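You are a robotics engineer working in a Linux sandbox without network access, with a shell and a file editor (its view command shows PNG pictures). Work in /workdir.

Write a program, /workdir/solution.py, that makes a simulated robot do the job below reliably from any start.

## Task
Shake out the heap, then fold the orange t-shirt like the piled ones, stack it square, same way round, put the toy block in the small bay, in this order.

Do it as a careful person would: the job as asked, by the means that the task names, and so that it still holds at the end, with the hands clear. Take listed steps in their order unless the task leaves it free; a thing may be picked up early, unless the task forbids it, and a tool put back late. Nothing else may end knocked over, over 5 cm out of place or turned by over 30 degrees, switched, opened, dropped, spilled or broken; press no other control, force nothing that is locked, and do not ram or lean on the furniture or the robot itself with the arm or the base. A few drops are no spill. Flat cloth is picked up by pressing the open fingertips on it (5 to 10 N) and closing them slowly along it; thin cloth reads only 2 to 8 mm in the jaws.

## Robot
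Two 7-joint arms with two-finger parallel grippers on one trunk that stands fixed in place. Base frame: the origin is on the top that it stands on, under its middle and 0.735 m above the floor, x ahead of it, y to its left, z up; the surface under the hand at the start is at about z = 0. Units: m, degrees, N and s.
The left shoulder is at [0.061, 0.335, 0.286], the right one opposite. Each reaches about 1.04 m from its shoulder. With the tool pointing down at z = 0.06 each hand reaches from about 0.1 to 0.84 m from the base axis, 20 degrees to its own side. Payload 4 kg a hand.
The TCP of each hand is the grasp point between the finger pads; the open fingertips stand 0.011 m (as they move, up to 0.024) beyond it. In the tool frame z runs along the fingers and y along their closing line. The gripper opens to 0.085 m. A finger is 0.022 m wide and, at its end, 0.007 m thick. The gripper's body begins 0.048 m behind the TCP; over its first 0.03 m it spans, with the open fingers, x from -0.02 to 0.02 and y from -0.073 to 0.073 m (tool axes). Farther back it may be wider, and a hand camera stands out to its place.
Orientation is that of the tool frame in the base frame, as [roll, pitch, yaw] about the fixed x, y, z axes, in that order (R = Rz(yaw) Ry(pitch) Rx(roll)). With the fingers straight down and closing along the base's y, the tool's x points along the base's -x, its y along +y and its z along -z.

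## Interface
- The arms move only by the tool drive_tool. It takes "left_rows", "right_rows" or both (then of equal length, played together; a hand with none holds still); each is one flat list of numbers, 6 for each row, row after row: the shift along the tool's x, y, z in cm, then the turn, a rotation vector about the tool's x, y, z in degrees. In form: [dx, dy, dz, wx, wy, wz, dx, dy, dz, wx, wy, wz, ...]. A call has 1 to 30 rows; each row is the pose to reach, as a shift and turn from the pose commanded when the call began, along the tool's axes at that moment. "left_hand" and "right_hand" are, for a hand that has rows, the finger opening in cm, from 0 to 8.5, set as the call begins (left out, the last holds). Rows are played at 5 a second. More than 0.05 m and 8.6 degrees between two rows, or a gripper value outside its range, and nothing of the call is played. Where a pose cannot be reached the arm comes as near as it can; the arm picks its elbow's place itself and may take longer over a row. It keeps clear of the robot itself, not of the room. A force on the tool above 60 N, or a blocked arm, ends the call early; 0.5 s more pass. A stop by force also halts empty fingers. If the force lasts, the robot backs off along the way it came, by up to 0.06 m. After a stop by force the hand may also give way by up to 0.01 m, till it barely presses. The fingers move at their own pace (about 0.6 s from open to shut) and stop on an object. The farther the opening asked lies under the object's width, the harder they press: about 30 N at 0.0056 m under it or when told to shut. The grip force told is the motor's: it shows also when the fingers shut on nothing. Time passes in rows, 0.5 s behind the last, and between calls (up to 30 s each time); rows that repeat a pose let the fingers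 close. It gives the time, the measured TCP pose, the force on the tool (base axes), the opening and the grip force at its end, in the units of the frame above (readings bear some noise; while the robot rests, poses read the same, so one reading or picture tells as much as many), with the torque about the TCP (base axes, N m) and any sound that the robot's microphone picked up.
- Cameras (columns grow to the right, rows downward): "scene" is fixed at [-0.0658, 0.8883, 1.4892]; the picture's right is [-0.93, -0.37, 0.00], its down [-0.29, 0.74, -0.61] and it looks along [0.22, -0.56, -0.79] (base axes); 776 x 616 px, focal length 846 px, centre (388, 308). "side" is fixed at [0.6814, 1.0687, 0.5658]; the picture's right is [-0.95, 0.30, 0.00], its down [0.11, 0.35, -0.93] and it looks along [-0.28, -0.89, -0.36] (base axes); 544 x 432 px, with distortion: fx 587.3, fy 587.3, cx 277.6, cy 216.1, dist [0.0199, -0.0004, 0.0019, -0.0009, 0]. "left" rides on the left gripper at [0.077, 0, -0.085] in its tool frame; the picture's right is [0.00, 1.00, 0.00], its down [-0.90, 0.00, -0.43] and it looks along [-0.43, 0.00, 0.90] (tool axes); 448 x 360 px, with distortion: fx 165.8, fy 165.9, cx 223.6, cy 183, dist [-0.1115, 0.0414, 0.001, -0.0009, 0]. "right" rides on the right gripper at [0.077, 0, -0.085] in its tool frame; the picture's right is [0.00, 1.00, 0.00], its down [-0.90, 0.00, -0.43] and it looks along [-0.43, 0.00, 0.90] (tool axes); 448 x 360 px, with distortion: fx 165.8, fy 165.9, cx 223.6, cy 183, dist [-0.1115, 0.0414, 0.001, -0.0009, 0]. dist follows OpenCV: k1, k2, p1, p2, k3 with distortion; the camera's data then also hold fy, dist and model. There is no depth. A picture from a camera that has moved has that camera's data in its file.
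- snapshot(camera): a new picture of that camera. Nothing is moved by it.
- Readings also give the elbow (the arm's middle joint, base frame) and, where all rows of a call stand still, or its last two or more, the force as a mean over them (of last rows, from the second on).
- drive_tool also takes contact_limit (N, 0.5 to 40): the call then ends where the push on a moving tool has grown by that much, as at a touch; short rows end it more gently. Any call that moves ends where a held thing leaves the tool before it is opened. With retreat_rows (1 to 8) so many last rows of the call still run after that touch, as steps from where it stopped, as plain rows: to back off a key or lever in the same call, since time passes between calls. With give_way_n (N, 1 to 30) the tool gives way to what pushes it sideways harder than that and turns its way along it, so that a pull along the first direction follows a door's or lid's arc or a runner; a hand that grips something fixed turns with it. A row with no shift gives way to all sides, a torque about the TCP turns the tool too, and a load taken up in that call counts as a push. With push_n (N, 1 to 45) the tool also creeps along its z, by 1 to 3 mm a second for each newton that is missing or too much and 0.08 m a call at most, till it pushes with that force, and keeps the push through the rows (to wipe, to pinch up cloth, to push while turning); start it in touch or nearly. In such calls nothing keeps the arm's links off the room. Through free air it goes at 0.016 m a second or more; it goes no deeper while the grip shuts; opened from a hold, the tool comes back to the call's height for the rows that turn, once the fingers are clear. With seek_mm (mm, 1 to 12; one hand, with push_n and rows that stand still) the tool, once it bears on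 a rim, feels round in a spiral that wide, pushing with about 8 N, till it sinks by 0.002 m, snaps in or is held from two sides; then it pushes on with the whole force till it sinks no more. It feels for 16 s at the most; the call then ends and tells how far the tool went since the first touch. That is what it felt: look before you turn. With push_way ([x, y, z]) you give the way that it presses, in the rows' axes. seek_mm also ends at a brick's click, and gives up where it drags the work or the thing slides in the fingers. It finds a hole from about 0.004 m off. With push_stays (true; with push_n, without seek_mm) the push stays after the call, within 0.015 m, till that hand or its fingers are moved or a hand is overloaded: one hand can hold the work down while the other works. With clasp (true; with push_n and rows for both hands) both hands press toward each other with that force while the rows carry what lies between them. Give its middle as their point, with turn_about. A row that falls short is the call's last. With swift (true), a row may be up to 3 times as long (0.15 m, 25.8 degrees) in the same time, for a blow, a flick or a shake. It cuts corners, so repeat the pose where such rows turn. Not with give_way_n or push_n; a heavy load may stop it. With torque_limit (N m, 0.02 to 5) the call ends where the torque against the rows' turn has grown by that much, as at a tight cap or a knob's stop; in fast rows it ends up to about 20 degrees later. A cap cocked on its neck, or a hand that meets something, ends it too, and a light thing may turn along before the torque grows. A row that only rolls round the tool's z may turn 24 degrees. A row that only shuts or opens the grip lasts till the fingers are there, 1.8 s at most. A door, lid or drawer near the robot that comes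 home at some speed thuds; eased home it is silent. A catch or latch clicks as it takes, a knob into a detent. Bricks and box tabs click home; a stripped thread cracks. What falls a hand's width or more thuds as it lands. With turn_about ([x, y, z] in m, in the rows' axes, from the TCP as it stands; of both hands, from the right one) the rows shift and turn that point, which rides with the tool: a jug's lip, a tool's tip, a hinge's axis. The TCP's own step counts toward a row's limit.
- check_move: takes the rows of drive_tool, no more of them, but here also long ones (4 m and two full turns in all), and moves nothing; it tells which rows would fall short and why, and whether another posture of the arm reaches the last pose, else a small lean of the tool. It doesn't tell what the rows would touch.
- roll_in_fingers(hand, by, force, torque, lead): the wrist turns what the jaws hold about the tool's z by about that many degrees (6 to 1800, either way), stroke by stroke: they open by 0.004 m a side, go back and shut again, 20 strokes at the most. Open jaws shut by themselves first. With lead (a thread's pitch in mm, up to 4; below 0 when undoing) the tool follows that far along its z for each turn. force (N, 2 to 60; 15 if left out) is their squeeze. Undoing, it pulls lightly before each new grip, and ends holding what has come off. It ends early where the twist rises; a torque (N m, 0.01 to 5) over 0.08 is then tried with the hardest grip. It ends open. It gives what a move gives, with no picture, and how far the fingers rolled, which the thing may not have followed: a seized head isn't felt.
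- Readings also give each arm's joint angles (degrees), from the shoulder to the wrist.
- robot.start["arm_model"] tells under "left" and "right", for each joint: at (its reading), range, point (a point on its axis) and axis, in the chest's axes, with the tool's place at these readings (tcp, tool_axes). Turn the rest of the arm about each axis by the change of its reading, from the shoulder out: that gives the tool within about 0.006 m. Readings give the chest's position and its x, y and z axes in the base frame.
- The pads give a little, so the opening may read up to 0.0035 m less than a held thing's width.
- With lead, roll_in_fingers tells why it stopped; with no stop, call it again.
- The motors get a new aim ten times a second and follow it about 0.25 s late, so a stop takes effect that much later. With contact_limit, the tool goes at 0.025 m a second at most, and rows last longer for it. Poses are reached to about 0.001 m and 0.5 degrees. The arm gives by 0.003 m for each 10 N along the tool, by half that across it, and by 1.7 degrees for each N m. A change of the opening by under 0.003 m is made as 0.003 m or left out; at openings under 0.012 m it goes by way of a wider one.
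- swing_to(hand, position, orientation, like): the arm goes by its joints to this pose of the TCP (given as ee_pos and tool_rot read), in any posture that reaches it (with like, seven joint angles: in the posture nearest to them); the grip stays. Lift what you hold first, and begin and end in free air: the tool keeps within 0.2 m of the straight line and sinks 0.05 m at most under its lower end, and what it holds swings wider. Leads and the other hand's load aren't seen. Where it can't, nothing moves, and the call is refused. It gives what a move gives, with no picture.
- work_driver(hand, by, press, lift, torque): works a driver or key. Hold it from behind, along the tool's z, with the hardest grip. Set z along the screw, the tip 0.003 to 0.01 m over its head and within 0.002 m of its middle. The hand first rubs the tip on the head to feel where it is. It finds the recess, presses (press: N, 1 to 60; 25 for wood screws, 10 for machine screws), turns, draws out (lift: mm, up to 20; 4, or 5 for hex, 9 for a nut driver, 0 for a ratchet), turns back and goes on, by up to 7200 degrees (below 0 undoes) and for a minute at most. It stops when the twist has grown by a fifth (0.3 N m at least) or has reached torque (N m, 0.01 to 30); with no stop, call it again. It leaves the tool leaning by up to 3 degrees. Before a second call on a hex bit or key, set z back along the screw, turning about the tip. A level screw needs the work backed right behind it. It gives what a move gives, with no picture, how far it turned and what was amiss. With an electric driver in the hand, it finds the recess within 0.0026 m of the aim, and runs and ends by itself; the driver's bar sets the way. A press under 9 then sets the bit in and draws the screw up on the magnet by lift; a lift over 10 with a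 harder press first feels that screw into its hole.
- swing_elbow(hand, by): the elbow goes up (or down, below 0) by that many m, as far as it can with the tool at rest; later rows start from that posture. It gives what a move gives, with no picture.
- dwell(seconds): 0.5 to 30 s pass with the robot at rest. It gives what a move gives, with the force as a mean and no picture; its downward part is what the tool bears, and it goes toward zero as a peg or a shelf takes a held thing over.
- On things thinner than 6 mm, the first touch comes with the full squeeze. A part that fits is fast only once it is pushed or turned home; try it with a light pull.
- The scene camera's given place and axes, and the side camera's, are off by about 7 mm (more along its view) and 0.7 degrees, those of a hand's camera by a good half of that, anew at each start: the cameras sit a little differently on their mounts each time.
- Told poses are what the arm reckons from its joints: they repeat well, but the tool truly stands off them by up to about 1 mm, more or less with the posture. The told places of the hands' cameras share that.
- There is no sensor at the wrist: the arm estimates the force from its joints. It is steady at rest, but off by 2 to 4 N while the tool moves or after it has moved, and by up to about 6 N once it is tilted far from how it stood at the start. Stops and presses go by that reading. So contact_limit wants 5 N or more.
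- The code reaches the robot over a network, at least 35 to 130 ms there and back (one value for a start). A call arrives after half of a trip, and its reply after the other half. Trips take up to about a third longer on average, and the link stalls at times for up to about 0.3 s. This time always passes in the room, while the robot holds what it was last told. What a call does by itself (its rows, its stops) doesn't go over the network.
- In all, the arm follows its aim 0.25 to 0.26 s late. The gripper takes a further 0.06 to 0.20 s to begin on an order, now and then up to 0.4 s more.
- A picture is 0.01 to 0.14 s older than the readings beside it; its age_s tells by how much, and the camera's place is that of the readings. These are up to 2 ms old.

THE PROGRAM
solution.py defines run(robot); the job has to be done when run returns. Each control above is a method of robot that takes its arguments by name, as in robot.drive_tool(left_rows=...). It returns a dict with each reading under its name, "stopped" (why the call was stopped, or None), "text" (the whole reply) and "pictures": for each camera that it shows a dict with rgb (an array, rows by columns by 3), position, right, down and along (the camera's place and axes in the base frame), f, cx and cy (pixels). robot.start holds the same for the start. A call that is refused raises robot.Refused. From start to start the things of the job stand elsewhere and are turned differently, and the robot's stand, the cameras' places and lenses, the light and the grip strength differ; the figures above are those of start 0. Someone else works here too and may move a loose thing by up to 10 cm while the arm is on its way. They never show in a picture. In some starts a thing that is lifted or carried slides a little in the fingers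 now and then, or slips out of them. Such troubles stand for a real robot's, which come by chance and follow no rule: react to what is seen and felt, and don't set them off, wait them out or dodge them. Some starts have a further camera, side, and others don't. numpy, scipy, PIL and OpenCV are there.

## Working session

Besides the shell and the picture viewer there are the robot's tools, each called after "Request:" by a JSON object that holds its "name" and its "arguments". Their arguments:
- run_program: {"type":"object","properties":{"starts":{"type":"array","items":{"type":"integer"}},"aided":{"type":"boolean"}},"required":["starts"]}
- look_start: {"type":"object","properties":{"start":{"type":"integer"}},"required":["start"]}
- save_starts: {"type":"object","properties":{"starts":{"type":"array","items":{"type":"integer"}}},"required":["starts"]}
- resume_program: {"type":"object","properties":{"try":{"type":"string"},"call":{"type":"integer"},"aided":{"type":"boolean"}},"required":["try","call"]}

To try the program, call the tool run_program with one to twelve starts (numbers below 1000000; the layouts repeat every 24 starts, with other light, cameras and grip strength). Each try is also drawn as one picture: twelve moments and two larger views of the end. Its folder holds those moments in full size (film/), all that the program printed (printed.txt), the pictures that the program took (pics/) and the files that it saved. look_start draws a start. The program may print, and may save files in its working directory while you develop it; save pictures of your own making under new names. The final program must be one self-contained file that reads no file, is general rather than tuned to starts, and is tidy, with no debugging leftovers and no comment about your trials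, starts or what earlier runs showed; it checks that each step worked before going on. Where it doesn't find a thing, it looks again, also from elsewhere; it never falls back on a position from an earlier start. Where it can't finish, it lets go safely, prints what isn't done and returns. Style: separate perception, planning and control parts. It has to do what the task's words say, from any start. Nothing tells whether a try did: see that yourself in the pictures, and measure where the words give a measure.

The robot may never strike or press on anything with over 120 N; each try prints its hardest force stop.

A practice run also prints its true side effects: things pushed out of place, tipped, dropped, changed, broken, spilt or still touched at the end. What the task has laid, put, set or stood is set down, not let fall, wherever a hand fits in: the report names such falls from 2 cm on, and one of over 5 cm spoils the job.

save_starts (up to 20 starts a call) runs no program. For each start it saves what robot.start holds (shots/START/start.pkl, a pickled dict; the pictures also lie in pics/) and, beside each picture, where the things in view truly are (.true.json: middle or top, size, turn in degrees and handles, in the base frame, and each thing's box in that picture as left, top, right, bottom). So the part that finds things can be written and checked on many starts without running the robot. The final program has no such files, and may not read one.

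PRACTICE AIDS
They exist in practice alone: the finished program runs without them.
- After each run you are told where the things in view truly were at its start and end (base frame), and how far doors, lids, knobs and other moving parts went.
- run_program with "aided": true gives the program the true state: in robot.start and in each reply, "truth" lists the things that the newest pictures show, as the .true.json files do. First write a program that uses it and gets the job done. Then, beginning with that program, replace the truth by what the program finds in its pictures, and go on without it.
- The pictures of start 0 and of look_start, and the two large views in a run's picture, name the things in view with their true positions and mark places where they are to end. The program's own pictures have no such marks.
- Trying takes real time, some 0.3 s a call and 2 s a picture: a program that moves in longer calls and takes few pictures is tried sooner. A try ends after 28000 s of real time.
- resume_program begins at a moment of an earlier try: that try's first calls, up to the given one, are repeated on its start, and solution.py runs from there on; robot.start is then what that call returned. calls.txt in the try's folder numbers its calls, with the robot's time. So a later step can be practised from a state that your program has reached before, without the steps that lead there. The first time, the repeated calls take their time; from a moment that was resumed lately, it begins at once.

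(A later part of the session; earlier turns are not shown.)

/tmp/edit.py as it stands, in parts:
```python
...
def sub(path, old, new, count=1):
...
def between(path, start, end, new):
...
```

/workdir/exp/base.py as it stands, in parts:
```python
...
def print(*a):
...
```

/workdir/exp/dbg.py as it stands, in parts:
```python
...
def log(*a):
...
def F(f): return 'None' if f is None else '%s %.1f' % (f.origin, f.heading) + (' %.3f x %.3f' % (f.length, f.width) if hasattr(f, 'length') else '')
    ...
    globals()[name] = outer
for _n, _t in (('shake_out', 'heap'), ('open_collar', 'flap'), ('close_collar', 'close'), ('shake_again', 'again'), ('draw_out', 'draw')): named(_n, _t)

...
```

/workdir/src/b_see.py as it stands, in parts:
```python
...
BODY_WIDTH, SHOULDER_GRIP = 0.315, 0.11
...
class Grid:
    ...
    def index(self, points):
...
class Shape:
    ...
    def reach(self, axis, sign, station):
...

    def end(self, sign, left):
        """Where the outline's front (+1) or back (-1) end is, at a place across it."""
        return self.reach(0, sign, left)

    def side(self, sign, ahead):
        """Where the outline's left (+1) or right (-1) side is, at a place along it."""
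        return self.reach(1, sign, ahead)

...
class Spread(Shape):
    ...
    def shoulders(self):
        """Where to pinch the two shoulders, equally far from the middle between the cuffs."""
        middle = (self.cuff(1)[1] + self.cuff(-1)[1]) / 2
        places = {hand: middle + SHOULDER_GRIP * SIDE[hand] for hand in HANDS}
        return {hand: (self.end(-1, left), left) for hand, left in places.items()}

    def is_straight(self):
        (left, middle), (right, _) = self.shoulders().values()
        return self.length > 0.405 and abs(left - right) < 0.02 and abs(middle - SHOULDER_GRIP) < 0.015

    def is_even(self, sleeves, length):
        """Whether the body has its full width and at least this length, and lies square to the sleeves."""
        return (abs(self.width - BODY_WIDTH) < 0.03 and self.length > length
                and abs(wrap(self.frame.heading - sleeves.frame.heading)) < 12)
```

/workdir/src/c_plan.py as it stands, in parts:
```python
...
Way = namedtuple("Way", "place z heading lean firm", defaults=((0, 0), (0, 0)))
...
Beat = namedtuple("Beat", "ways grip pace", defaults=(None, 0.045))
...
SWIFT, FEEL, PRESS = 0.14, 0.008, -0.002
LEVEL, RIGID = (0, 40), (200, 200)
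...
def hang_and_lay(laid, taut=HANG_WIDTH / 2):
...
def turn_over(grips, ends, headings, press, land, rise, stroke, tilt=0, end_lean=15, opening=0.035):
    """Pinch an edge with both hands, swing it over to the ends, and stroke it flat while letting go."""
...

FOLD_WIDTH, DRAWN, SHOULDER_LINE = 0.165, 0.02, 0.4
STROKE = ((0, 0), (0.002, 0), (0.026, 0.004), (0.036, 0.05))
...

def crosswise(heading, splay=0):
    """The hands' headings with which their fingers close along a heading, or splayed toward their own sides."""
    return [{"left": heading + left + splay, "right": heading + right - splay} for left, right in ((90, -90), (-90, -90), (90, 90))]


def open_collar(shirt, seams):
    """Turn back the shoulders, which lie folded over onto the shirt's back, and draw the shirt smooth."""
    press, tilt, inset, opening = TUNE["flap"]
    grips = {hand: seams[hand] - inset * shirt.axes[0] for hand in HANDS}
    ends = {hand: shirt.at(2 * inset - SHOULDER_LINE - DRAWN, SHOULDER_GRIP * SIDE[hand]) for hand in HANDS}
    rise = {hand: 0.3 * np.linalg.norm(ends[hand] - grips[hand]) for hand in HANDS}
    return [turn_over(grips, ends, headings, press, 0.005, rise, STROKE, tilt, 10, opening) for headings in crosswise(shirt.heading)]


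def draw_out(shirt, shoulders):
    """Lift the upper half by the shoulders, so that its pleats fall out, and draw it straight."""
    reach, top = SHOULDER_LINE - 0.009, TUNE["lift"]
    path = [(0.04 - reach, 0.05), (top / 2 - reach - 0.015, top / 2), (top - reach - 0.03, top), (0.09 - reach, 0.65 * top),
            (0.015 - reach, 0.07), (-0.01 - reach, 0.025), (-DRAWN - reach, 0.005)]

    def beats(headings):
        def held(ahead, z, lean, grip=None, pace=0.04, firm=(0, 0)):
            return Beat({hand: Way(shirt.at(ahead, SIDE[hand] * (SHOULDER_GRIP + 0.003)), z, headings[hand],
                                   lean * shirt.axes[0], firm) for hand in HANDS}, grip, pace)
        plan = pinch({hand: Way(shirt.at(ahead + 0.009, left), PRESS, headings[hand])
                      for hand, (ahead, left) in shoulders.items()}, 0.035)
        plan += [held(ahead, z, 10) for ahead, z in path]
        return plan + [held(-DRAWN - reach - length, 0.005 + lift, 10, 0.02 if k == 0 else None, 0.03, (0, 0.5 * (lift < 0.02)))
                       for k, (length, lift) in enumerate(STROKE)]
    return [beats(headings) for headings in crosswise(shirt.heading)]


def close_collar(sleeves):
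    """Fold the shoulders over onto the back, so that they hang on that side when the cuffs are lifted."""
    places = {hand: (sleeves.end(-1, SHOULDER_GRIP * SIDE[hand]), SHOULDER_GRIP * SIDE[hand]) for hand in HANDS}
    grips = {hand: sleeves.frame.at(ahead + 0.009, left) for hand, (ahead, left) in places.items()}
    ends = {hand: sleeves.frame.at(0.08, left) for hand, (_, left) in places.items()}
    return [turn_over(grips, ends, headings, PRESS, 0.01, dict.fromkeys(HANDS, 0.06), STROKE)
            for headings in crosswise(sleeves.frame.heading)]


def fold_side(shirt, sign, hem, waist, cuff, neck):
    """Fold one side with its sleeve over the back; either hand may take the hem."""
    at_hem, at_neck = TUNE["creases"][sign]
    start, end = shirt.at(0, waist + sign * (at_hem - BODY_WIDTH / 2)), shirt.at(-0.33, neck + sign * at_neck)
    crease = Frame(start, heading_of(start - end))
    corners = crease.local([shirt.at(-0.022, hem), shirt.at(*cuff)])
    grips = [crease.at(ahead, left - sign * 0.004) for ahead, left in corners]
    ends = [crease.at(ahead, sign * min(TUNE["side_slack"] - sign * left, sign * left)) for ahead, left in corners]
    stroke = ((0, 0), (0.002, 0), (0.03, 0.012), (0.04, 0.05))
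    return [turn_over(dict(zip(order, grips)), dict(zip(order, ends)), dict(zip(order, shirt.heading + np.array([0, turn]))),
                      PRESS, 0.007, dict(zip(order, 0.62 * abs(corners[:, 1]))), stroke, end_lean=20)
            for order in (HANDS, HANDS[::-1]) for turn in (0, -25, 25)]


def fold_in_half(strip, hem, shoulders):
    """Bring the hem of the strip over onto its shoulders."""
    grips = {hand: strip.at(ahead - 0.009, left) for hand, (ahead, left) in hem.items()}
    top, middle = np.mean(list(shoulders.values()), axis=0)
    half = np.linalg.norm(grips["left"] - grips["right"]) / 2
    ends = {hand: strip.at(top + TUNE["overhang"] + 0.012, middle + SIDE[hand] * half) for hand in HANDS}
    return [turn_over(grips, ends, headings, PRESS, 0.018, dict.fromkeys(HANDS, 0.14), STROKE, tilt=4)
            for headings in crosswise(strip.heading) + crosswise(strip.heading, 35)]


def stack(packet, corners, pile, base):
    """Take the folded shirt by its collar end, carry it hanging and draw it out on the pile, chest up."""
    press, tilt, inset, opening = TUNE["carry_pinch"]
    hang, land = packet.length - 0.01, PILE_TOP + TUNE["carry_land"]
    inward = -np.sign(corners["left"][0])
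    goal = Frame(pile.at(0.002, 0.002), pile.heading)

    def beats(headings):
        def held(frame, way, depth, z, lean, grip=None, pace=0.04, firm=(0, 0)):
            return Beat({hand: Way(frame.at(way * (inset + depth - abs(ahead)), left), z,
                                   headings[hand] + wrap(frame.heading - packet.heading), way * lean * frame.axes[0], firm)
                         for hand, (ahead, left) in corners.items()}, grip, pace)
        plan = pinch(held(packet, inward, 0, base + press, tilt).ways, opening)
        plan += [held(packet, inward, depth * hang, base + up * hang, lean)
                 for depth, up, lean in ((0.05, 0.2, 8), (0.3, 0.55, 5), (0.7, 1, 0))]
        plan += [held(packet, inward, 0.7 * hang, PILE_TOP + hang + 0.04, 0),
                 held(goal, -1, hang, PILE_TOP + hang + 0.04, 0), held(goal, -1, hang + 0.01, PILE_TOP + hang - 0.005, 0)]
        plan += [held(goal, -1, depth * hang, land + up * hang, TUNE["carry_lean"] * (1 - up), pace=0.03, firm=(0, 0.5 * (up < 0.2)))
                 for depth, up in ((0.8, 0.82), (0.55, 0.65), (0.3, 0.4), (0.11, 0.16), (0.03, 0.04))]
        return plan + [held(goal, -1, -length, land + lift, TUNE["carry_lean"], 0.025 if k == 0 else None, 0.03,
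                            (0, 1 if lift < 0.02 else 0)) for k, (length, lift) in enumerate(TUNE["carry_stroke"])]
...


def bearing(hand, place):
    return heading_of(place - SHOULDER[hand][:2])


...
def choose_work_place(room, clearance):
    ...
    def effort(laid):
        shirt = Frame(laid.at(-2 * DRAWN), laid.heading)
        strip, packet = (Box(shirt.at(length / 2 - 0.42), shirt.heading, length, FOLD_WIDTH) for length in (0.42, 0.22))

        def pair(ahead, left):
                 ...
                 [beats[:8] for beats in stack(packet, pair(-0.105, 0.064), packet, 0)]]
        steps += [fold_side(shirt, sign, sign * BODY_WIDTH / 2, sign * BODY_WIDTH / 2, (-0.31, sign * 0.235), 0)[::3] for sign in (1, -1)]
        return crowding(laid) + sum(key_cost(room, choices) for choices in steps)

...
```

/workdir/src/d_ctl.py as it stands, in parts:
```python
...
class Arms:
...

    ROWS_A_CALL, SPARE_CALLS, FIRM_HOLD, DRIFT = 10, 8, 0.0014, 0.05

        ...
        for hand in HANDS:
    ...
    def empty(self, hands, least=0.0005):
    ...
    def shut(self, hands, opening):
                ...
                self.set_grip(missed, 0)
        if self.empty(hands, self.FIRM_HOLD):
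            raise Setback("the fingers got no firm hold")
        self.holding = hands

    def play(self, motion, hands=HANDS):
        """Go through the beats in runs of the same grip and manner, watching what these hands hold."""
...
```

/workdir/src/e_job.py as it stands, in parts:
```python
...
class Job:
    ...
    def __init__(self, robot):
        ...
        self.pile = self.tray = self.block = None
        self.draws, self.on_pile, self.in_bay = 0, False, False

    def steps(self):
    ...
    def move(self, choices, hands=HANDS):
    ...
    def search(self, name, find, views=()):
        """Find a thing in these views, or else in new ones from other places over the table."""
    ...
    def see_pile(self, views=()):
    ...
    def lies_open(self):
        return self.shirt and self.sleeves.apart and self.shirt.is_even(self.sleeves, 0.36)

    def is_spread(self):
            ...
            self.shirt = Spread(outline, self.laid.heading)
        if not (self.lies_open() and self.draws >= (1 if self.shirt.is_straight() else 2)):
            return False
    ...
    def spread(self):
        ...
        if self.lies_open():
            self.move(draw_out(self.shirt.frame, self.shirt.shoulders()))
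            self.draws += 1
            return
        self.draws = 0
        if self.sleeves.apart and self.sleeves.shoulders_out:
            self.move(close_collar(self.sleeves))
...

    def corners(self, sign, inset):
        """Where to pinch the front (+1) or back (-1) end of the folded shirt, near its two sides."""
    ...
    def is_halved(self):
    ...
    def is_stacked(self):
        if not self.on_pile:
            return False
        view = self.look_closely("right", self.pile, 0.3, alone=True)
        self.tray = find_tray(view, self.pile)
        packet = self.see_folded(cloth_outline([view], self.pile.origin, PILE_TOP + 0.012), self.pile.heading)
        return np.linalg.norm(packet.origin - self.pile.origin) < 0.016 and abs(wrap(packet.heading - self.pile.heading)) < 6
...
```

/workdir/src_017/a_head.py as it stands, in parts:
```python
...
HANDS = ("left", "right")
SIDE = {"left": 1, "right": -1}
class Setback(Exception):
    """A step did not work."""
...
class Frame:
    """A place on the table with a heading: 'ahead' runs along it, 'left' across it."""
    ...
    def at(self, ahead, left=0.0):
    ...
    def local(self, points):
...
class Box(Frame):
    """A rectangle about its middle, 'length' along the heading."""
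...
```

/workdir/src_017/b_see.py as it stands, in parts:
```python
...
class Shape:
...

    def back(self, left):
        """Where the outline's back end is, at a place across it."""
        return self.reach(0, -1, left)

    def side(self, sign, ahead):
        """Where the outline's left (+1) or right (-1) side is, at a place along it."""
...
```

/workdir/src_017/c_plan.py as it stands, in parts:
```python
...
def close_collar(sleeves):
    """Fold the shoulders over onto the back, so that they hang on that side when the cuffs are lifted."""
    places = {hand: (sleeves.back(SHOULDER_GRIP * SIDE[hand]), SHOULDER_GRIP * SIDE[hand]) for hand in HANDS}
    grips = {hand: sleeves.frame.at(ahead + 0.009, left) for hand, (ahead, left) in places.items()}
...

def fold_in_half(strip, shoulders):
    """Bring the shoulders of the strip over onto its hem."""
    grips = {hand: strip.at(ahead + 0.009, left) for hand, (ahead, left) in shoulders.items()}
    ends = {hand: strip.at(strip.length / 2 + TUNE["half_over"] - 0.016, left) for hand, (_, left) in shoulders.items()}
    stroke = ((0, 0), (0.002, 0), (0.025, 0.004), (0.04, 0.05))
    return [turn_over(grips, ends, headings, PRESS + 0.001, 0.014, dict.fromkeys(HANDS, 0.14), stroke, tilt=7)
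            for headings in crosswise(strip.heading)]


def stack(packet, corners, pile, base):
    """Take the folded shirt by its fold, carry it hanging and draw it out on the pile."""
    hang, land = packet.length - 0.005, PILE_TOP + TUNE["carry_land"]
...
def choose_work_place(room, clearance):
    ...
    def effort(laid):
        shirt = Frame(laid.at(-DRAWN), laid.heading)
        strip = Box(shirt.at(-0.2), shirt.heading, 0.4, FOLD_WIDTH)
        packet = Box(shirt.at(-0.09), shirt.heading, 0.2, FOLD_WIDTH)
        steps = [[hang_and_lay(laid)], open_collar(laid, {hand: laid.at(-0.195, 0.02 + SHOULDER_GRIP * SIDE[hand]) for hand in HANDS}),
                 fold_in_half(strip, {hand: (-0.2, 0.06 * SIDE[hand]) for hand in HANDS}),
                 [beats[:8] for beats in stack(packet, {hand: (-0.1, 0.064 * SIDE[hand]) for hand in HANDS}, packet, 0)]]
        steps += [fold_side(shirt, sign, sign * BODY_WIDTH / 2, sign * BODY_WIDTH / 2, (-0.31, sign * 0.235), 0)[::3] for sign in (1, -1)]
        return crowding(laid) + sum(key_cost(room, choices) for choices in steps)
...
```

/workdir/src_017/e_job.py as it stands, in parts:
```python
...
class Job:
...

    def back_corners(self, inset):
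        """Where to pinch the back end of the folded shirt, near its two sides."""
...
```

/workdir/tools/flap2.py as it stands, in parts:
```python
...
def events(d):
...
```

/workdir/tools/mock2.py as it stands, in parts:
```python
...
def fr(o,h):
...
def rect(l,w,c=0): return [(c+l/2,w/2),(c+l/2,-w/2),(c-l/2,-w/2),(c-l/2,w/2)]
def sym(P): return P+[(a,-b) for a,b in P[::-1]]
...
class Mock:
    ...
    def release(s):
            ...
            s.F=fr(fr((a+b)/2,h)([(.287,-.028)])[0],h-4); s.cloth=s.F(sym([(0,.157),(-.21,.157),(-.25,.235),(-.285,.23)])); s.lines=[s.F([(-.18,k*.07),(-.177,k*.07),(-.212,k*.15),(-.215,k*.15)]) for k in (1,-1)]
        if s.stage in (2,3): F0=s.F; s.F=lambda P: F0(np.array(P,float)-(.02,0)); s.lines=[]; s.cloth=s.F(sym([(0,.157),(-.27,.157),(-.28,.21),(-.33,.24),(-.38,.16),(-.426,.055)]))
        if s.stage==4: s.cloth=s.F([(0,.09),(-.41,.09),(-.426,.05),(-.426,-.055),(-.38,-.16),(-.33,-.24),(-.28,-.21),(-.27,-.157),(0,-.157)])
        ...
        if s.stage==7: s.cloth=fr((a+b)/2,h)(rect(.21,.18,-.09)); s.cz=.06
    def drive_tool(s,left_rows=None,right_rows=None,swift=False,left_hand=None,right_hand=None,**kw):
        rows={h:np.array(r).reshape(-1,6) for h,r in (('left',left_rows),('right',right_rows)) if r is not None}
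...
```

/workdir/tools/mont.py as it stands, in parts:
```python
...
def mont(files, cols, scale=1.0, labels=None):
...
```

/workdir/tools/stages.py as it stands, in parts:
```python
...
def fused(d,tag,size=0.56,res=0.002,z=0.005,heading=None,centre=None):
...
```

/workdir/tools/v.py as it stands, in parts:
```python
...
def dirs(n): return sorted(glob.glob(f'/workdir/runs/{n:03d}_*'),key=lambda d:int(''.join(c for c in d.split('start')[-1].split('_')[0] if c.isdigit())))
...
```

View /workdir/out/a.png

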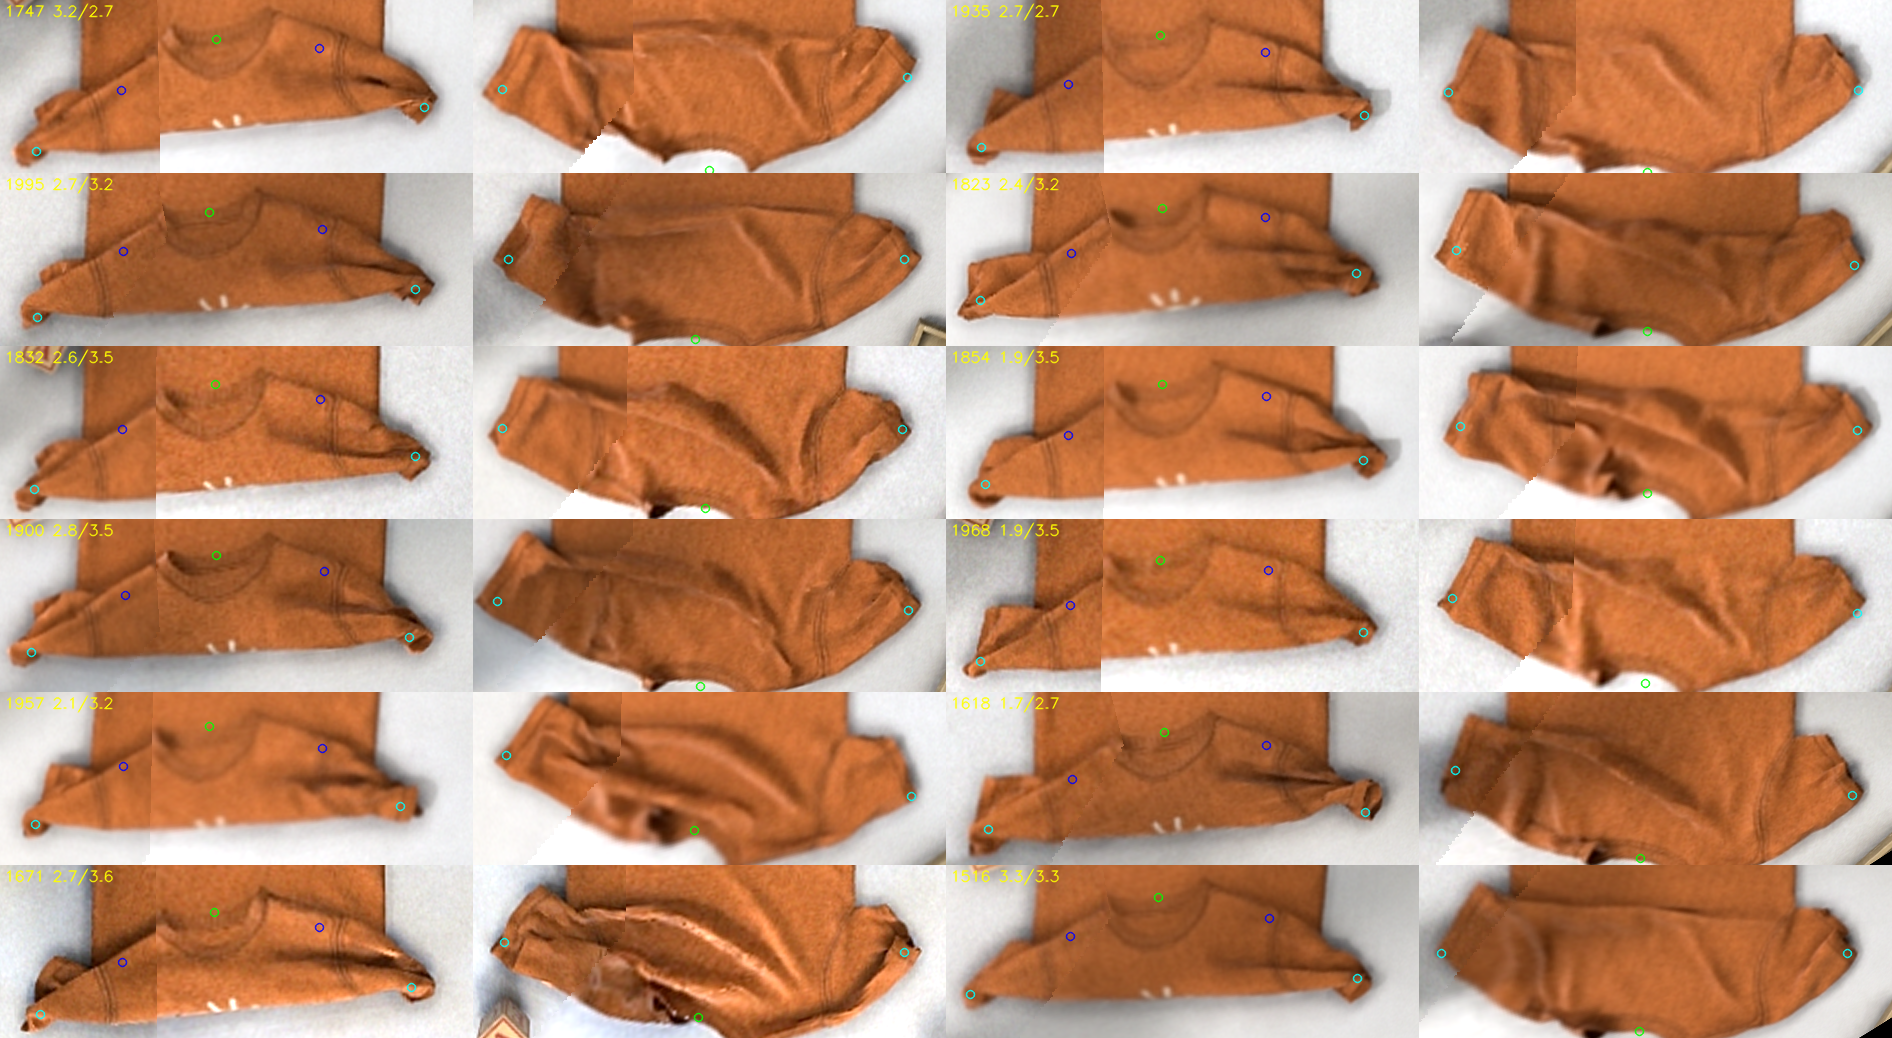

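```bash
cd /workdir && for r in 14 15 16 17 18; do python -m tools.cyc $r 2>/dev/null | grep again | cut -c1-330; done
```

```text
1159 [F L142 t-17] heap!15.2 3.1/3.6 <SETBACK spread stopped in row 10 (left hand): the arm was blocked (upp> [F L280 t-6] V0 flap 2.9/2.9 hem14,46 [T L402 t-1] close 2.4/2.4 [F L298 t-2] again!56.4 4.8/4.3 [F L301 t-3] V1 flap 3.6/4.1 hem55,36 [T L414 t0] close 2.4/4.1 [F L295 t3] again!56.8 6.7/4.1 [F L297 t-1] V2 flap 2.9/6.0
1199 [F L129 t3] heap 2.4/2.4 [F L278 t-7] V1 flap 2.7/2.4 hem66,43 [T L382 t-1] close 4.8/2.4 [F L274 t-3] again!22.4 2.7/6.8 [F L281 t1] V2 flap 2.7/2.0 hem60,41 [T L398 t1] close 5.1/2.7 [F L285 t-2] again 4.1/6.1 [F L288 t-0] V3 flap 1.7/1.7 hem78,55 [T L378 t2]
1200 [F L131 t-12] heap 2.5/2.7 [F L278 t-4] V2 flap 4.5/2.0 hem278,178 [F L298 t9] close 2.7/3.5 [F L187 t-13] again 4.5/4.7 [F L287 t-0] V3 flap 3.2/3.2 hem106,97 [F L352 t2] close 3.5/4.0 [F L265 t-2] V4 flap 4.5/4.0 hem98,74 [F L362 t1] close 3.5/3.5 [F L276 t-2] V5 flap!19.9 4.7/3.5 <SETBACK spread a hand fell short of its 
1227 [F L134 t-13] heap 3.2/1.8 [F L267 t1] V3 flap 3.5/3.8 hem135,264 [F L301 t-18] close 7.3/6.3 [F L201 t-12] again <SETBACK spread a hand fell short of its path> [F L206 t-14] again 3.2/3.8 [F L275 t-2] V4 flap 2.1/2.1 hem39,28 [T L388 t1] close 3.5/2.8 [F L272 t3] again!36.0 [F L273 t3] V5 flap 3.2/4.6 hem79,50 [T L379 t1]
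1253 [F L138 t-11] heap 3.6/2.0 [F L282 t-4] V4 flap 1.2/2.8 0.4/2.8 4.0/2.8 hem26,45 [T L388 t1] close 3.2/3.2 [F L283 t1] again!17.9 4.4/4.8 [F L290 t1] V5 flap 2.4/4.4 hem39,27 [T L391 t2] close 3.6/2.8 [F L288 t3] again!28.7 4.4/4.4 [F L291 t1] V0 flap 2.4/2.8 hem210,254 [F L312 t-18] close 2.4/1.6 [F L214 t-16] again!30.3 4
1281 [F L141 t-21] heap 2.3/2.9 [F L283 t-5] V5 flap 4.1/4.9 hem193,236 [F L322 t-25] close 2.9/7.2 [F L214 t-11] again 3.5/6.7 [F L285 t-3] V0 flap 2.9/2.3 hem30,31 [T L403 t2] close 2.3/2.9 [F L290 t2] again 4.3/4.3 [F L293 t3] V1 flap 2.3/3.5 hem40,29 [T L395 t1]
1307 [F L136 t-11] heap 2.4/3.2 [F L285 t-5] V0 flap 3.5/3.5 hem18,35 [T L402 t1] close 2.4/3.5 [F L277 t1] again 4.6/4.6 [F L285 t1] V1 flap 3.5/3.8 hem19,34 [T L408 t-0] close 3.2/2.8 [F L298 t0] again 5.9/3.8 [F L294 t3] V2 flap 2.8/4.6 hem169,254 [F L270 t-19] close 5.3/5.3 [F L224 t-47] again 4.9/3.5 [F L297 t2] V3 flap 3.5
1332 [F L133 t-27] heap 2.7/2.7 [F L272 t-8] V1 flap 2.7/3.6 hem65,32 [T L395 t0] close 4.8/2.7 [F L281 t2] again 4.4/4.1 [F L270 t1] V2 flap 2.0/2.7 hem234,239 [F L224 t5] close 2.4/3.6 [F L166 t-40] again 3.6/4.4 [F L284 t-1] V3 flap 3.2/4.4 hem99,64 [F L365 t1] close 4.8/2.4 [F L272 t-2] V4 flap 3.2/2.4 hem76,50 [T L387 t3]
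1358 [F L142 t-25] heap 2.8/2.1 [F L285 t-5] V2 flap 2.8/3.2 hem247,292 [F L293 t2] close 2.4/4.9 [F L196 t5] again 3.8/5.3 [F L290 t0] V3 flap 2.8/3.5 hem119,104 [F L350 t1] close 3.8/3.8 [F L264 t0] V4 flap 5.6/6.6 <SETBACK spread stopped in row 8 (left hand): the arm was blocked (arm > hem104,101 [F L337 t-3] close!40.8 <SETB
1410 [F L128 t28] heap 2.9/2.9 [F L270 t-4] V4 flap 2.0/2.9 hem25,42 [T L397 t2] close 2.9/3.3 [F L286 t3] again!16.6 5.3/4.0 [F L286 t2] V5 flap 2.9/3.5 hem38,33 [T L391 t0] close 3.3/2.4 [F L282 t2] again 4.0/6.4 [F L287 t2] V0 flap 2.0/2.4 hem35,25 [T L398 t-2]
1437 [F L140 t-29] heap 2.9/2.5 [F L281 t-4] V5 flap 2.5/4.4 <SETBACK spread stopped in row 3 (left hand): the held thing left the t> hem1,4 [F L303 t-2] V0 flap 4.0/3.2 hem236,201 [F L270 t4] close 2.5/4.7 [F L169 t2] again 4.0/4.0 [F L310 t4] V1 flap 4.0/5.1 hem148,169 [F L298 t-6] close 6.8/3.6 [F L214 t2] again 4.7/4.0 [F L2
```

```bash
cd /workdir && cat > /tmp/f3.py <<'EOF'
import sys; sys.path.insert(0,'/workdir')
from tools.flap2 import *
ims=[];lab=[];res=0.0011
for a,idx in (('1159',1),('1199',1),('1199',2),('1281',1),('1281',2),('1307',1),('1410',1),('1410',2),('1253',1),('1227',1)):
    d=glob.glob(f'/workdir/runs/016_start{a}')[-1]; E=events(d); i=[i for i,e in enumerate(E) if e['tag']=='flap'][idx]; row=[]
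    for e,c in ((E[i],-0.23),(E[i+1],-0.33)):
        m=re.search(r'\[(.*?)\] (\S+)',e['line']); F=S.Frame(np.array(m[1].split(),float),float(m[2])); G=S.Frame(F.at(c),F.heading)
        o=fused(d,e['name'],(0.19,0.52),res,0.005,F.heading,G.origin); H,W=o.shape[:2]
        for q,col in [(e['truth'][2],(0,255,0))]+[(q,(255,255,0)) for q in e['truth'][1][2:]]+[(g[0],(255,0,0)) for g in e['grips'] if e is E[i]]:
            x,y=G.local(q); cv2.circle(o,(int(W/2-y/res),int(H/2-x/res)),4,col,1,cv2.LINE_AA)
        row.append(o)
    ims.append(np.hstack(row)); lab.append(a+' %.1f/%.1f'%tuple(1000*g[1] for g in E[i]['grips']))
cv2.imwrite('out/a.png',mont(ims,2,1.0,lab))
EOF
python /tmp/f3.py
```

```text
(no output)
```

View /workdir/out/a.png

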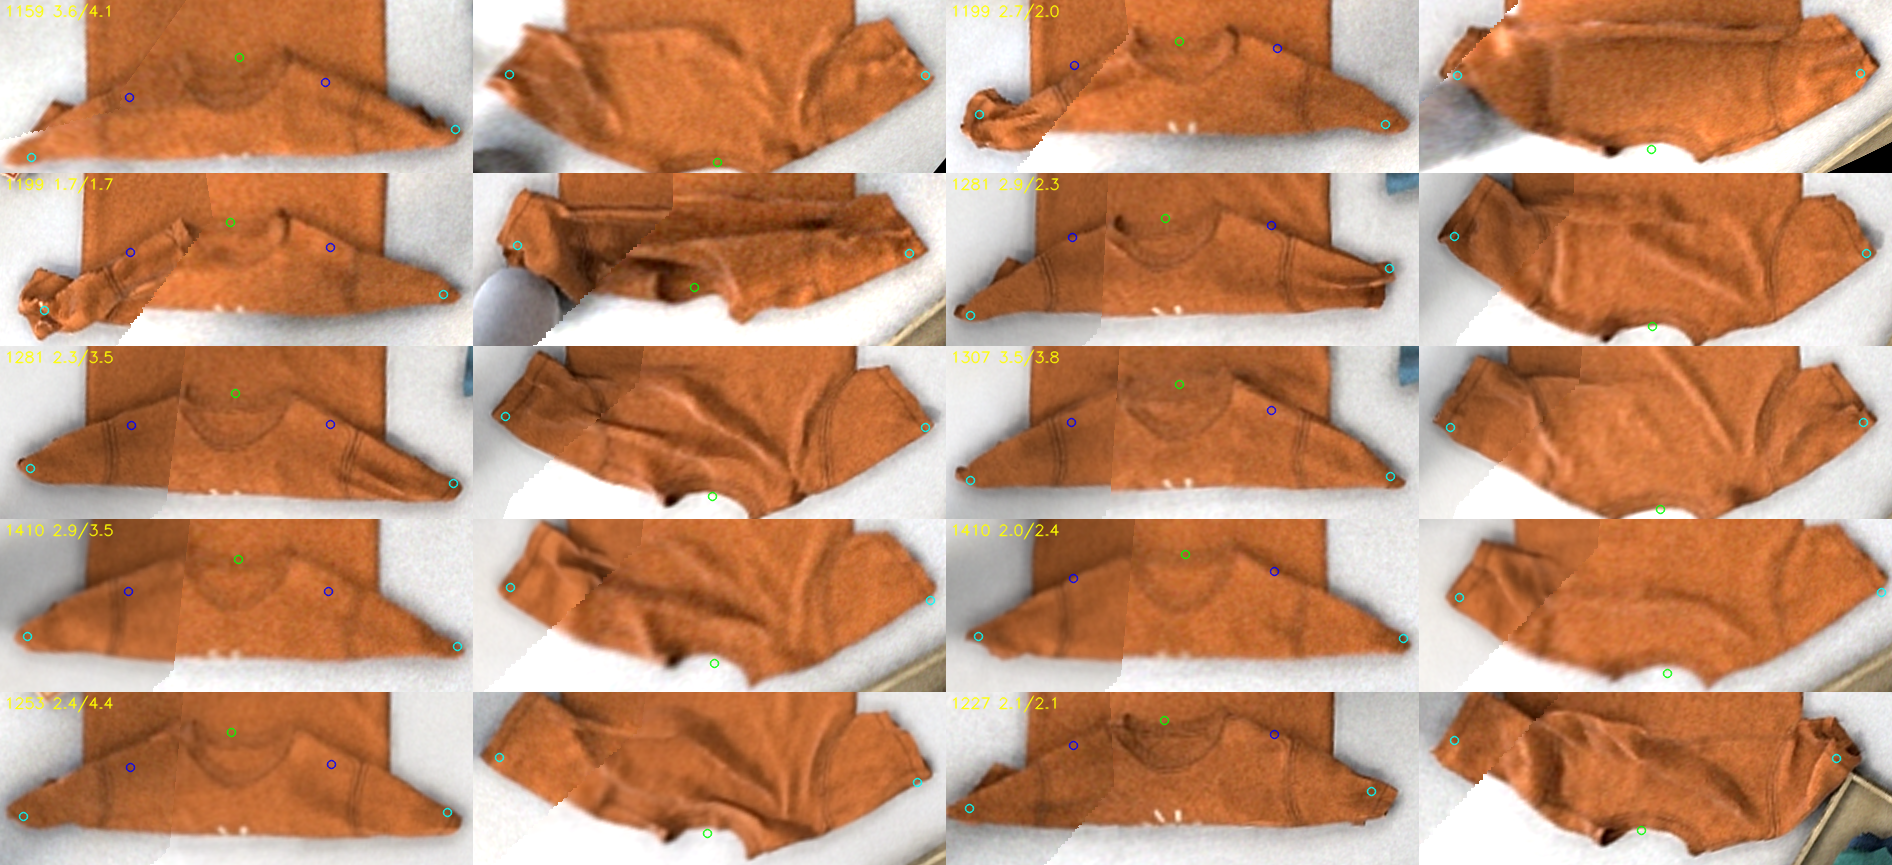

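```bash
cd /workdir && cat > tools/flare.py <<'EOF'
"""python -m tools.flare RUN..: widths before and after the carry"""
from tools.s import *
import re
for run in map(int,sys.argv[1:]):
  for d in dirs(run):
    L=open(d+'/log.txt').read().split('\n'); A=lambda s:np.rint(1000*np.array(s.split(),float)).astype(int)
    k=[i for i,l in enumerate(L) if l.startswith('= stack')]
    if not k: continue
    k=k[0]; b=[l for l in L[:k] if l.startswith('= is_halved')]; a=[l for l in L[k:] if l.startswith('= is_stacked')]
    if not a or 'widths' not in a[0]: continue
    g=lambda l:re.search(r'\] (\S+) (\S+) x (\S+) all \[(.*?)\] widths \[(.*?)\]',l); s=g([x for x in b if 'False' in x][-1]); b=g(b[-1]); a=g(a[0])
    j=max(i for i in range(k) if re.search(r"_hand': 0[,}]",L[i])); e=next(i for i in range(j+1,k) if 'left_hand' in L[i])
    T=lambda i:float(re.search(r' t (\S+)',L[i])[1])
    print(d.split('start')[-1],'strip',A(s[4])[0],A(s[5]),'| table',A(b[4])[0],A(b[5]),'| pile',A(a[4])[0],A(a[5]),'turn %d'%(float(a[1])-float(b[1])),'t %.0f'%(T(e)-T(j)),'swings',sum('swing_' in l for l in L[j:e]))
EOF
python -m tools.flare 10 14 17
```

```text
288 strip 414 [169 175 176 183 172 164] | table 205 [189 191 190 191 191 173] | pile 230 [195 201 210 218 215 218] turn -14 t 13 swings 0
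313 strip 401 [177 189 189 197 194 181] | table 203 [208 210 202 199 195 182] | pile 239 [205 203 218 217 217 209] turn -22 t 14 swings 1
338 strip 414 [172 175 181 185 181 172] | table 212 [193 193 188 185 185 170] | pile 227 [194 204 210 212 216 208] turn -18 t 16 swings 0
367 strip 405 [179 180 180 183 183 171] | table 211 [192 189 191 189 185 170] | pile 232 [192 200 211 218 220 216] turn 15 t 17 swings 1
393 strip 414 [159 173 184 176 175 162] | table 207 [187 190 187 185 180 180] | pile 220 [184 194 198 202 208 204] turn 25 t 13 swings 0
431 strip 403 [140 146 165 174 170 170] | table 201 [185 184 178 178 181 173] | pile 222 [183 181 187 193 193 190] turn -48 t 16 swings 0
449 strip 406 [171 173 176 179 177 167] | table 217 [190 190 187 184 167 161] | pile 239 [188 196 208 212 214 212] turn -35 t 13 swings 0
466 strip 418 [173 181 184 183 180 168] | table 213 [189 189 187 186 186 169] | pile 235 [195 201 209 209 209 215] turn -47 t 14 swings 0
485 strip 416 [178 181 185 186 181 167] | table 203 [190 195 193 189 184 177] | pile 257 [164 194 191 191 181 174] turn 13 t 13 swings 1
516 strip 410 [164 165 167 167 165 163] | table 202 [171 171 171 171 169 170] | pile 220 [202 192 186 186 185 180] turn -17 t 13 swings 0
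548 strip 412 [178 178 180 178 178 173] | table 219 [185 188 187 183 176 166] | pile 309 [130 180 209 199 181 175] turn -45 t 18 swings 2
573 strip 402 [161 176 191 192 176 159] | table 212 [189 193 192 176 170 163] | pile 253 [172 199 192 192 173 169] turn 41 t 17 swings 2
911 strip 403 [126 144 140 144 148 139] | table 190 [150 150 150 146 141 123] | pile 220 [154 162 168 176 181 153] turn -51 t 15 swings 0
922 strip 404 [153 161 161 161 159 150] | table 205 [160 161 160 159 156 135] | pile 236 [167 165 179 186 195 191] turn -50 t 16 swings 0
983 strip 416 [148 149 136 118  94  68] | table 189 [143 144 144 139 130 123] | pile 222 [149 156 160 156 152 148] turn -53 t 13 swings 0
1009 strip 413 [127 152 131 126 124 120] | table 198 [131 132  22 122 118 117] | pile 224 [144 143 145 145 147 146] turn -8 t 13 swings 0
1077 strip 408 [159 156 153 151 141 132] | table 210 [157 152 149 141 141 137] | pile 226 [155 160 171 188 204 199] turn -4 t 15 swings 0
1106 strip 404 [130 138 131 134 135 135] | table 201 [151 148 146 146 135 130] | pile 213 [151 156 161 169 179 182] turn -23 t 18 swings 2
1142 strip 412 [155 159 154 148 142 133] | table 209 [152 153 153 149 149 145] | pile 226 [159 171 183 189 198 195] turn -38 t 14 swings 0
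1447 strip 412 [138 156 144 152 153 147] | table 223 [159 160 158 151 146 128] | pile 242 [163 172 181 204 205 200] turn -6 t 16 swings 1
1465 strip 400 [148 151 157 164 160 152] | table 193 [164 164 167 164 155 139] | pile 222 [165 167 178 187 189 193] turn -3 t 23 swings 3
1490 strip 402 [141 147 149 147 145 142] | table 195 [163 160 153 163 134 134] | pile 224 [166 174 181 189 188 192] turn -16 t 21 swings 2
1516 strip 407 [153 163 165 156 153 139] | table 214 [171 168 163 160 143 139] | pile 233 [167 167 175 184 186 188] turn -28 t 12 swings 0
1542 strip 397 [141 158 160 163 165 162] | table 210 [172 177 173 165 157 145] | pile 221 [176 176 180 184 186 192] turn -15 t 15 swings 0
1568 strip 408 [156 171 172 172 169 160] | table 201 [176 174 173 167 160 151] | pile 224 [175 176 189 207 212 212] turn -13 t 18 swings 1
1618 strip 408 [140 153 156 154 150 146] | table 210 [160 163 176 183 193 143] | pile 220 [171 177 200 206 197 179] turn -44 t 19 swings 1
1645 strip 395 [141 152 156 161 162 160] | table 187 [169 164 164 162 151 148] | pile 221 [164 168 170 179 188 193] turn 15 t 15 swings 1
1671 strip 419 [136 167 151 156 155 159] | table 229 [160 162 174 172 152 129] | pile 230 [164 166 182 200 206 196] turn 33 t 17 swings 1
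1697 strip 414 [144 150 154 157 159 157] | table 205 [159 162 163 161 154 140] | pile 228 [162 166 174 186 192 196] turn -28 t 24 swings 3
1724 strip 410 [138 154 145 147 146 141] | table 203 [166 165 158 152 144 136] | pile 220 [165 167 182 193 206 207] turn -30 t 21 swings 1
```

```bash
cd /workdir && cp -r src src_018 && cat > /tmp/e4.py <<'EOF'
import sys; sys.path.insert(0,'/tmp')
from edit import *
P='/workdir/src/c_plan.py'; C='/workdir/src/d_ctl.py'; J='/workdir/src/e_job.py'; B='/workdir/src/b_see.py'
between(P,'FOLD_WIDTH, DRAWN','def crosswise','''FOLD_WIDTH, DRAWN, SHOULDER_LINE = 0.165, 0.045, 0.384
STROKE = ((0, 0), (0.002, 0), (0.026, 0.004), (0.036, 0.05))
TUNE = dict(flap=(0.006, 0, 0.016, 0.028), drawn=0.045, wipe=None, creases={1: (0.085, 0.087), -1: (0.082, 0.068)}, side_slack=0.016,
            cuff_down=0.0, half_over=0.006,
            carry_land=0.010, carry_lean=15, carry_stroke=((0, 0), (0.002, 0), (0.02, 0.012), (0.03, 0.05)))


''')
sub(P,"shirt.at(2 * inset - SHOULDER_LINE - DRAWN, SHOULDER_GRIP * SIDE[hand])","shirt.at(inset - SHOULDER_LINE - TUNE[\"drawn\"], SHOULDER_GRIP * SIDE[hand])")
between(P,'def draw_out','def close_collar','''def smooth(shirt, shoulders):
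    """Wipe the upper layer toward the shoulders with the fingertips, to draw out the pleat that the fold has left."""
    z, inside, length = TUNE["wipe"]

    def beats(headings):
        return [Beat({hand: Way(shirt.at(ahead + inside - moved, left), z + rise, headings[hand], firm=LEVEL if rise < 0.02 else (0, 0))
                      for hand, (ahead, left) in shoulders.items()}, grip, pace)
                for moved, rise, grip, pace in ((0, 0.06, 0.02, 0.045), (0, 0.012, None, 0.045), (0, 0, None, 0.045),
                                                (length, 0, None, 0.015), (length + 0.01, 0.05, None, 0.03))]
    return [beats(headings) for headings in crosswise(shirt.heading)]


''')
sub(P,'''    ends = [crease.at(ahead, sign * min(TUNE["side_slack"] - sign * left, sign * left)) for ahead, left in corners]
''','''    ends = [crease.at(ahead + down, sign * min(TUNE["side_slack"] + down / 2 - sign * left, sign * left))
            for (ahead, left), down in zip(corners, (0, TUNE["cuff_down"]))]
''')
between(P,'def fold_in_half','def bearing','''def fold_in_half(strip, shoulders):
    """Bring the shoulders of the strip over onto its hem."""
    grips = {hand: strip.at(ahead + 0.009, left) for hand, (ahead, left) in shoulders.items()}
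    farthest = min(ahead for ahead, _ in shoulders.values())
    ends = {hand: strip.at(strip.length / 2 + TUNE["half_over"] - 0.012 + farthest - ahead, left)
            for hand, (ahead, left) in shoulders.items()}
    return [turn_over(grips, ends, headings, PRESS + 0.001, 0.014, dict.fromkeys(HANDS, 0.14), STROKE, tilt=7)
            for headings in crosswise(strip.heading)]


'''+(lambda s:s[s.index('def stack('):s.index('def bearing')])(open('/workdir/src_017/c_plan.py').read()))
between(P,"        shirt = Frame(laid.at(-2 * DRAWN), laid.heading)","        steps += [fold_side",'''        shirt = Frame(laid.at(-DRAWN), laid.heading)
        strip, packet = (Box(shirt.at(middle), shirt.heading, length, FOLD_WIDTH) for middle, length in ((-0.2, 0.4), (-0.09, 0.2)))
        seams = {hand: laid.at(-0.195, 0.02 + SHOULDER_GRIP * SIDE[hand]) for hand in HANDS}
        steps = [[hang_and_lay(laid)], open_collar(laid, seams),
                 fold_in_half(strip, {hand: (-0.2, 0.06 * SIDE[hand]) for hand in HANDS}),
                 [beats[:8] for beats in stack(packet, {hand: (-0.1, 0.064 * SIDE[hand]) for hand in HANDS}, packet, 0)]]
''')
between(B,'    def end(self','    def side(self','''    def back(self, left):
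        """Where the outline's back end is, at a place across it."""
        return self.reach(0, -1, left)

''')
sub(P,"sleeves.end(-1, SHOULDER_GRIP * SIDE[hand])","sleeves.back(SHOULDER_GRIP * SIDE[hand])")
sub(B,"(self.end(-1, left), left)","(self.back(left), left)")
between(B,'    def is_straight','    def is_even','')
sub(J,"self.draws >= (1 if self.shirt.is_straight() else 2)","(self.smoothed or not TUNE[\"wipe\"])")
sub(J,'''            self.move(draw_out(self.shirt.frame, self.shirt.shoulders()))
            self.draws += 1
            return
        self.draws = 0
''','''            self.smoothed = True
            self.move(smooth(self.shirt.frame, self.shirt.shoulders()))
            return
        self.smoothed = False
''')
sub(J,"        self.draws, self.on_pile, self.in_bay = 0, False, False\n","        self.smoothed = self.on_pile = self.in_bay = False\n")
sub(J,"self.shirt.is_even(self.sleeves, 0.36)","self.shirt.is_even(self.sleeves, 0.37)")
old=open('/workdir/src_017/e_job.py').read()
between(J,'    def corners','    def bay',old[old.index('    def back_corners'):old.index('    def bay')])
sub(J,'''        if not self.on_pile:
            if not self.is_halved():
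                raise Setback("the folded shirt has come undone")
            self.see_pile()
''','''        if not (self.folded.frame.length < 0.26 if self.on_pile else self.is_halved()):
            raise Setback("the folded shirt has come undone")
        if not self.on_pile:
            self.see_pile()
''')
sub(C,'''        if self.empty(hands, self.FIRM_HOLD):
            raise Setback("the fingers got no firm hold")
''','''        if self.empty(hands, self.FIRM_HOLD):
            raise Setback("the fingers got no firm hold")
        if opening < 0.06 and max(map(self.opening, hands)) > self.THICKEST_CLOTH:
            raise Setback("the fingers have caught something other than cloth")
''')
sub(C,"ROWS_A_CALL, SPARE_CALLS, FIRM_HOLD, DRIFT = 10, 8, 0.0014, 0.05","ROWS_A_CALL, SPARE_CALLS = 10, 8\n    FIRM_HOLD, THICKEST_CLOTH, DRIFT = 0.0014, 0.014, 0.05")
sub('/workdir/exp/dbg.py',"('draw_out', 'draw'))","('smooth', 'draw'))")
M='/workdir/tools/mock2.py'
between(M,"        if s.stage in (2,3):","    def drive_tool",'''        if s.stage==2: F0=s.F; s.F=lambda P: F0(np.array(P,float)-(.04,0)); s.lines=[]; s.cloth=s.F(sym([(0,.157),(-.27,.157),(-.28,.21),(-.33,.24),(-.38,.16),(-.426,.055)]))
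        if s.stage==3: s.cloth=s.F([(0,.09),(-.41,.09),(-.426,.05),(-.426,-.055),(-.38,-.16),(-.33,-.24),(-.28,-.21),(-.27,-.157),(0,-.157)])
        if s.stage==4: s.cloth=s.F(sym([(0,.09),(-.405,.09),(-.426,.055)])); s.cz=.008
        if s.stage==5: s.cloth=s.F(sym([(0.015,.055),(0,.09),(-.2,.09)])); s.cz=.015
        if s.stage==6: s.cloth=fr((a+b)/2,h)(rect(.21,.18,.09)); s.cz=.06
''')
EOF
python /tmp/e4.py; grep -n -E "^(=|SETB|  MOVED|.* strain|     \?|   REF)" runs/018_start1882/log.txt | sed -n '2,40p' | cut -c1-230 | grep -A12 "draw strain" | head -24;  grep -B7 -m1 "SETBACK spread stopped" runs/018_start1783/log.txt | cut -c1-250; grep -A1 "draw strain" runs/018_start1783/log.txt | head -2 | cut -c1-400;  grep -A1 "heap strain" runs/018_start1783/log.txt | head -2 | cut -c1-900
```

```text
348:draw strain 0.0
383:= spread None cpu 0.3
384:s1 strain 0.3
405:s1 strain 0.0
412:  MOVED folded teal t-shirt [0.38, -0.205, 0.036] [0.375, -0.215, 0.036] -86.0 0
413:  MOVED folded blue t-shirt [0.391, -0.211, 0.015] [0.389, -0.22, 0.015] -88.0 0
414:  MOVED memory tray [0.349, -0.209, 0.009] [0.345, -0.221, 0.009] -87.0 0
417:= is_spread False [0.528 0.289] 46.8 w 0.323 len 0.401 twist -2 True True [-0.338  0.181 -0.326 -0.194] sh [-0.387  0.1   -0.393 -0.12 ] neck -0.011 cpu 0.2
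418:draw strain 19.0
419:     ? 21:r.fixed 0.022
450:= spread None cpu 0.3
451:s1 strain 0.0
454:   REFUSED swing_to {'hand': 'left', 'position': [0.14002747944688698, 0.0352269605428724, 0.08086411418606329], 'like': [77.76708627507773, 30.957262478277137, 0.0, 116.81369621693594, 3.5200544293745204, 46.19986453878553, -
478:  MOVED folded teal t-shirt [0.375, -0.215, 0.036] [0.376, -0.226, 0.036] -86.0 0
479:  MOVED folded blue t-shirt [0.389, -0.22, 0.015] [0.39, -0.23, 0.015] -88.0 0
482:= is_spread True [0.474 0.25 ] 47.3 w 0.322 len 0.406 twist -0 True True [-0.316  0.187 -0.314 -0.219] sh [-0.397  0.091 -0.403 -0.129] neck -0.004 cpu 0.2
      l [0.0875, 0.0157, 0.0311] [0.0, -0.1, 1.0] w 0.0028 26.8 [ 63  40  -8 119 -20  38  -6]
      r [0.2384, -0.1527, 0.0316] [0.0, 1.4, 0.6] w 0.0024 32.8 [  3  37 -25 139 -18  13 -53]
      off [ 0.   0.1 -0.5] [-0.1 -0.1  0.3]
   #57 drive_tool 10 {'left_hand': 2.0, 'right_hand': 2.0} t 137.3 real 17 stopped in row 7 (left hand): the arm was blocked (arm near the robot's body); the commanded pose is now the measured one
      l [0.0837, 0.0029, 0.0318] [-0.4, 1.9, -0.7] w 0.0196 0.1 [ 68  53  -3  97 -16  68 -12]
      r [0.2358, -0.1609, 0.0326] [-0.5, 1.3, 0.3] w 0.0204 0.0 [-12  44 -30 136 -17  20 -45]
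      ! ['stops so far: 1', "stopped in row 7 (left hand): the arm was blocked (arm near the robot's body); the commanded pose is now the measured one"]
SETBACK spread stopped in row 7 (left hand): the arm was blocked (arm near the robot's body); the commanded pose is now the measured one
draw strain 32.5
     ? 18:l.fixed 0.009 | 19:l.fixed 0.010 | 20:l.fixed 0.011 | 21:l.fixed 0.028 | 22:l.fixed 0.021
heap strain 45.9
     ? 3:l.az 0.016 | 4:l.az 0.016 | 5:l.az 0.008 l.straight 0.010 | 6:l.az 0.017 | 7:l.j7 0.011 l.shelf 0.021 | 8:l.j7 0.011 l.shelf 0.022 | 9*:l.j7 0.011 l.shelf 0.022 | 10:l.az 0.008 l.straight 0.010 | 11:l.j7 0.009 | 17:l.j2 0.012 | 19:l.j2 0.012 | 22:l.j6 0.011 | 23:l.az 0.019 | 24:l.az 0.015 | 25:l.az 0.015 | 26:l.j7 0.013 | 34:l.fixed 0.012
```

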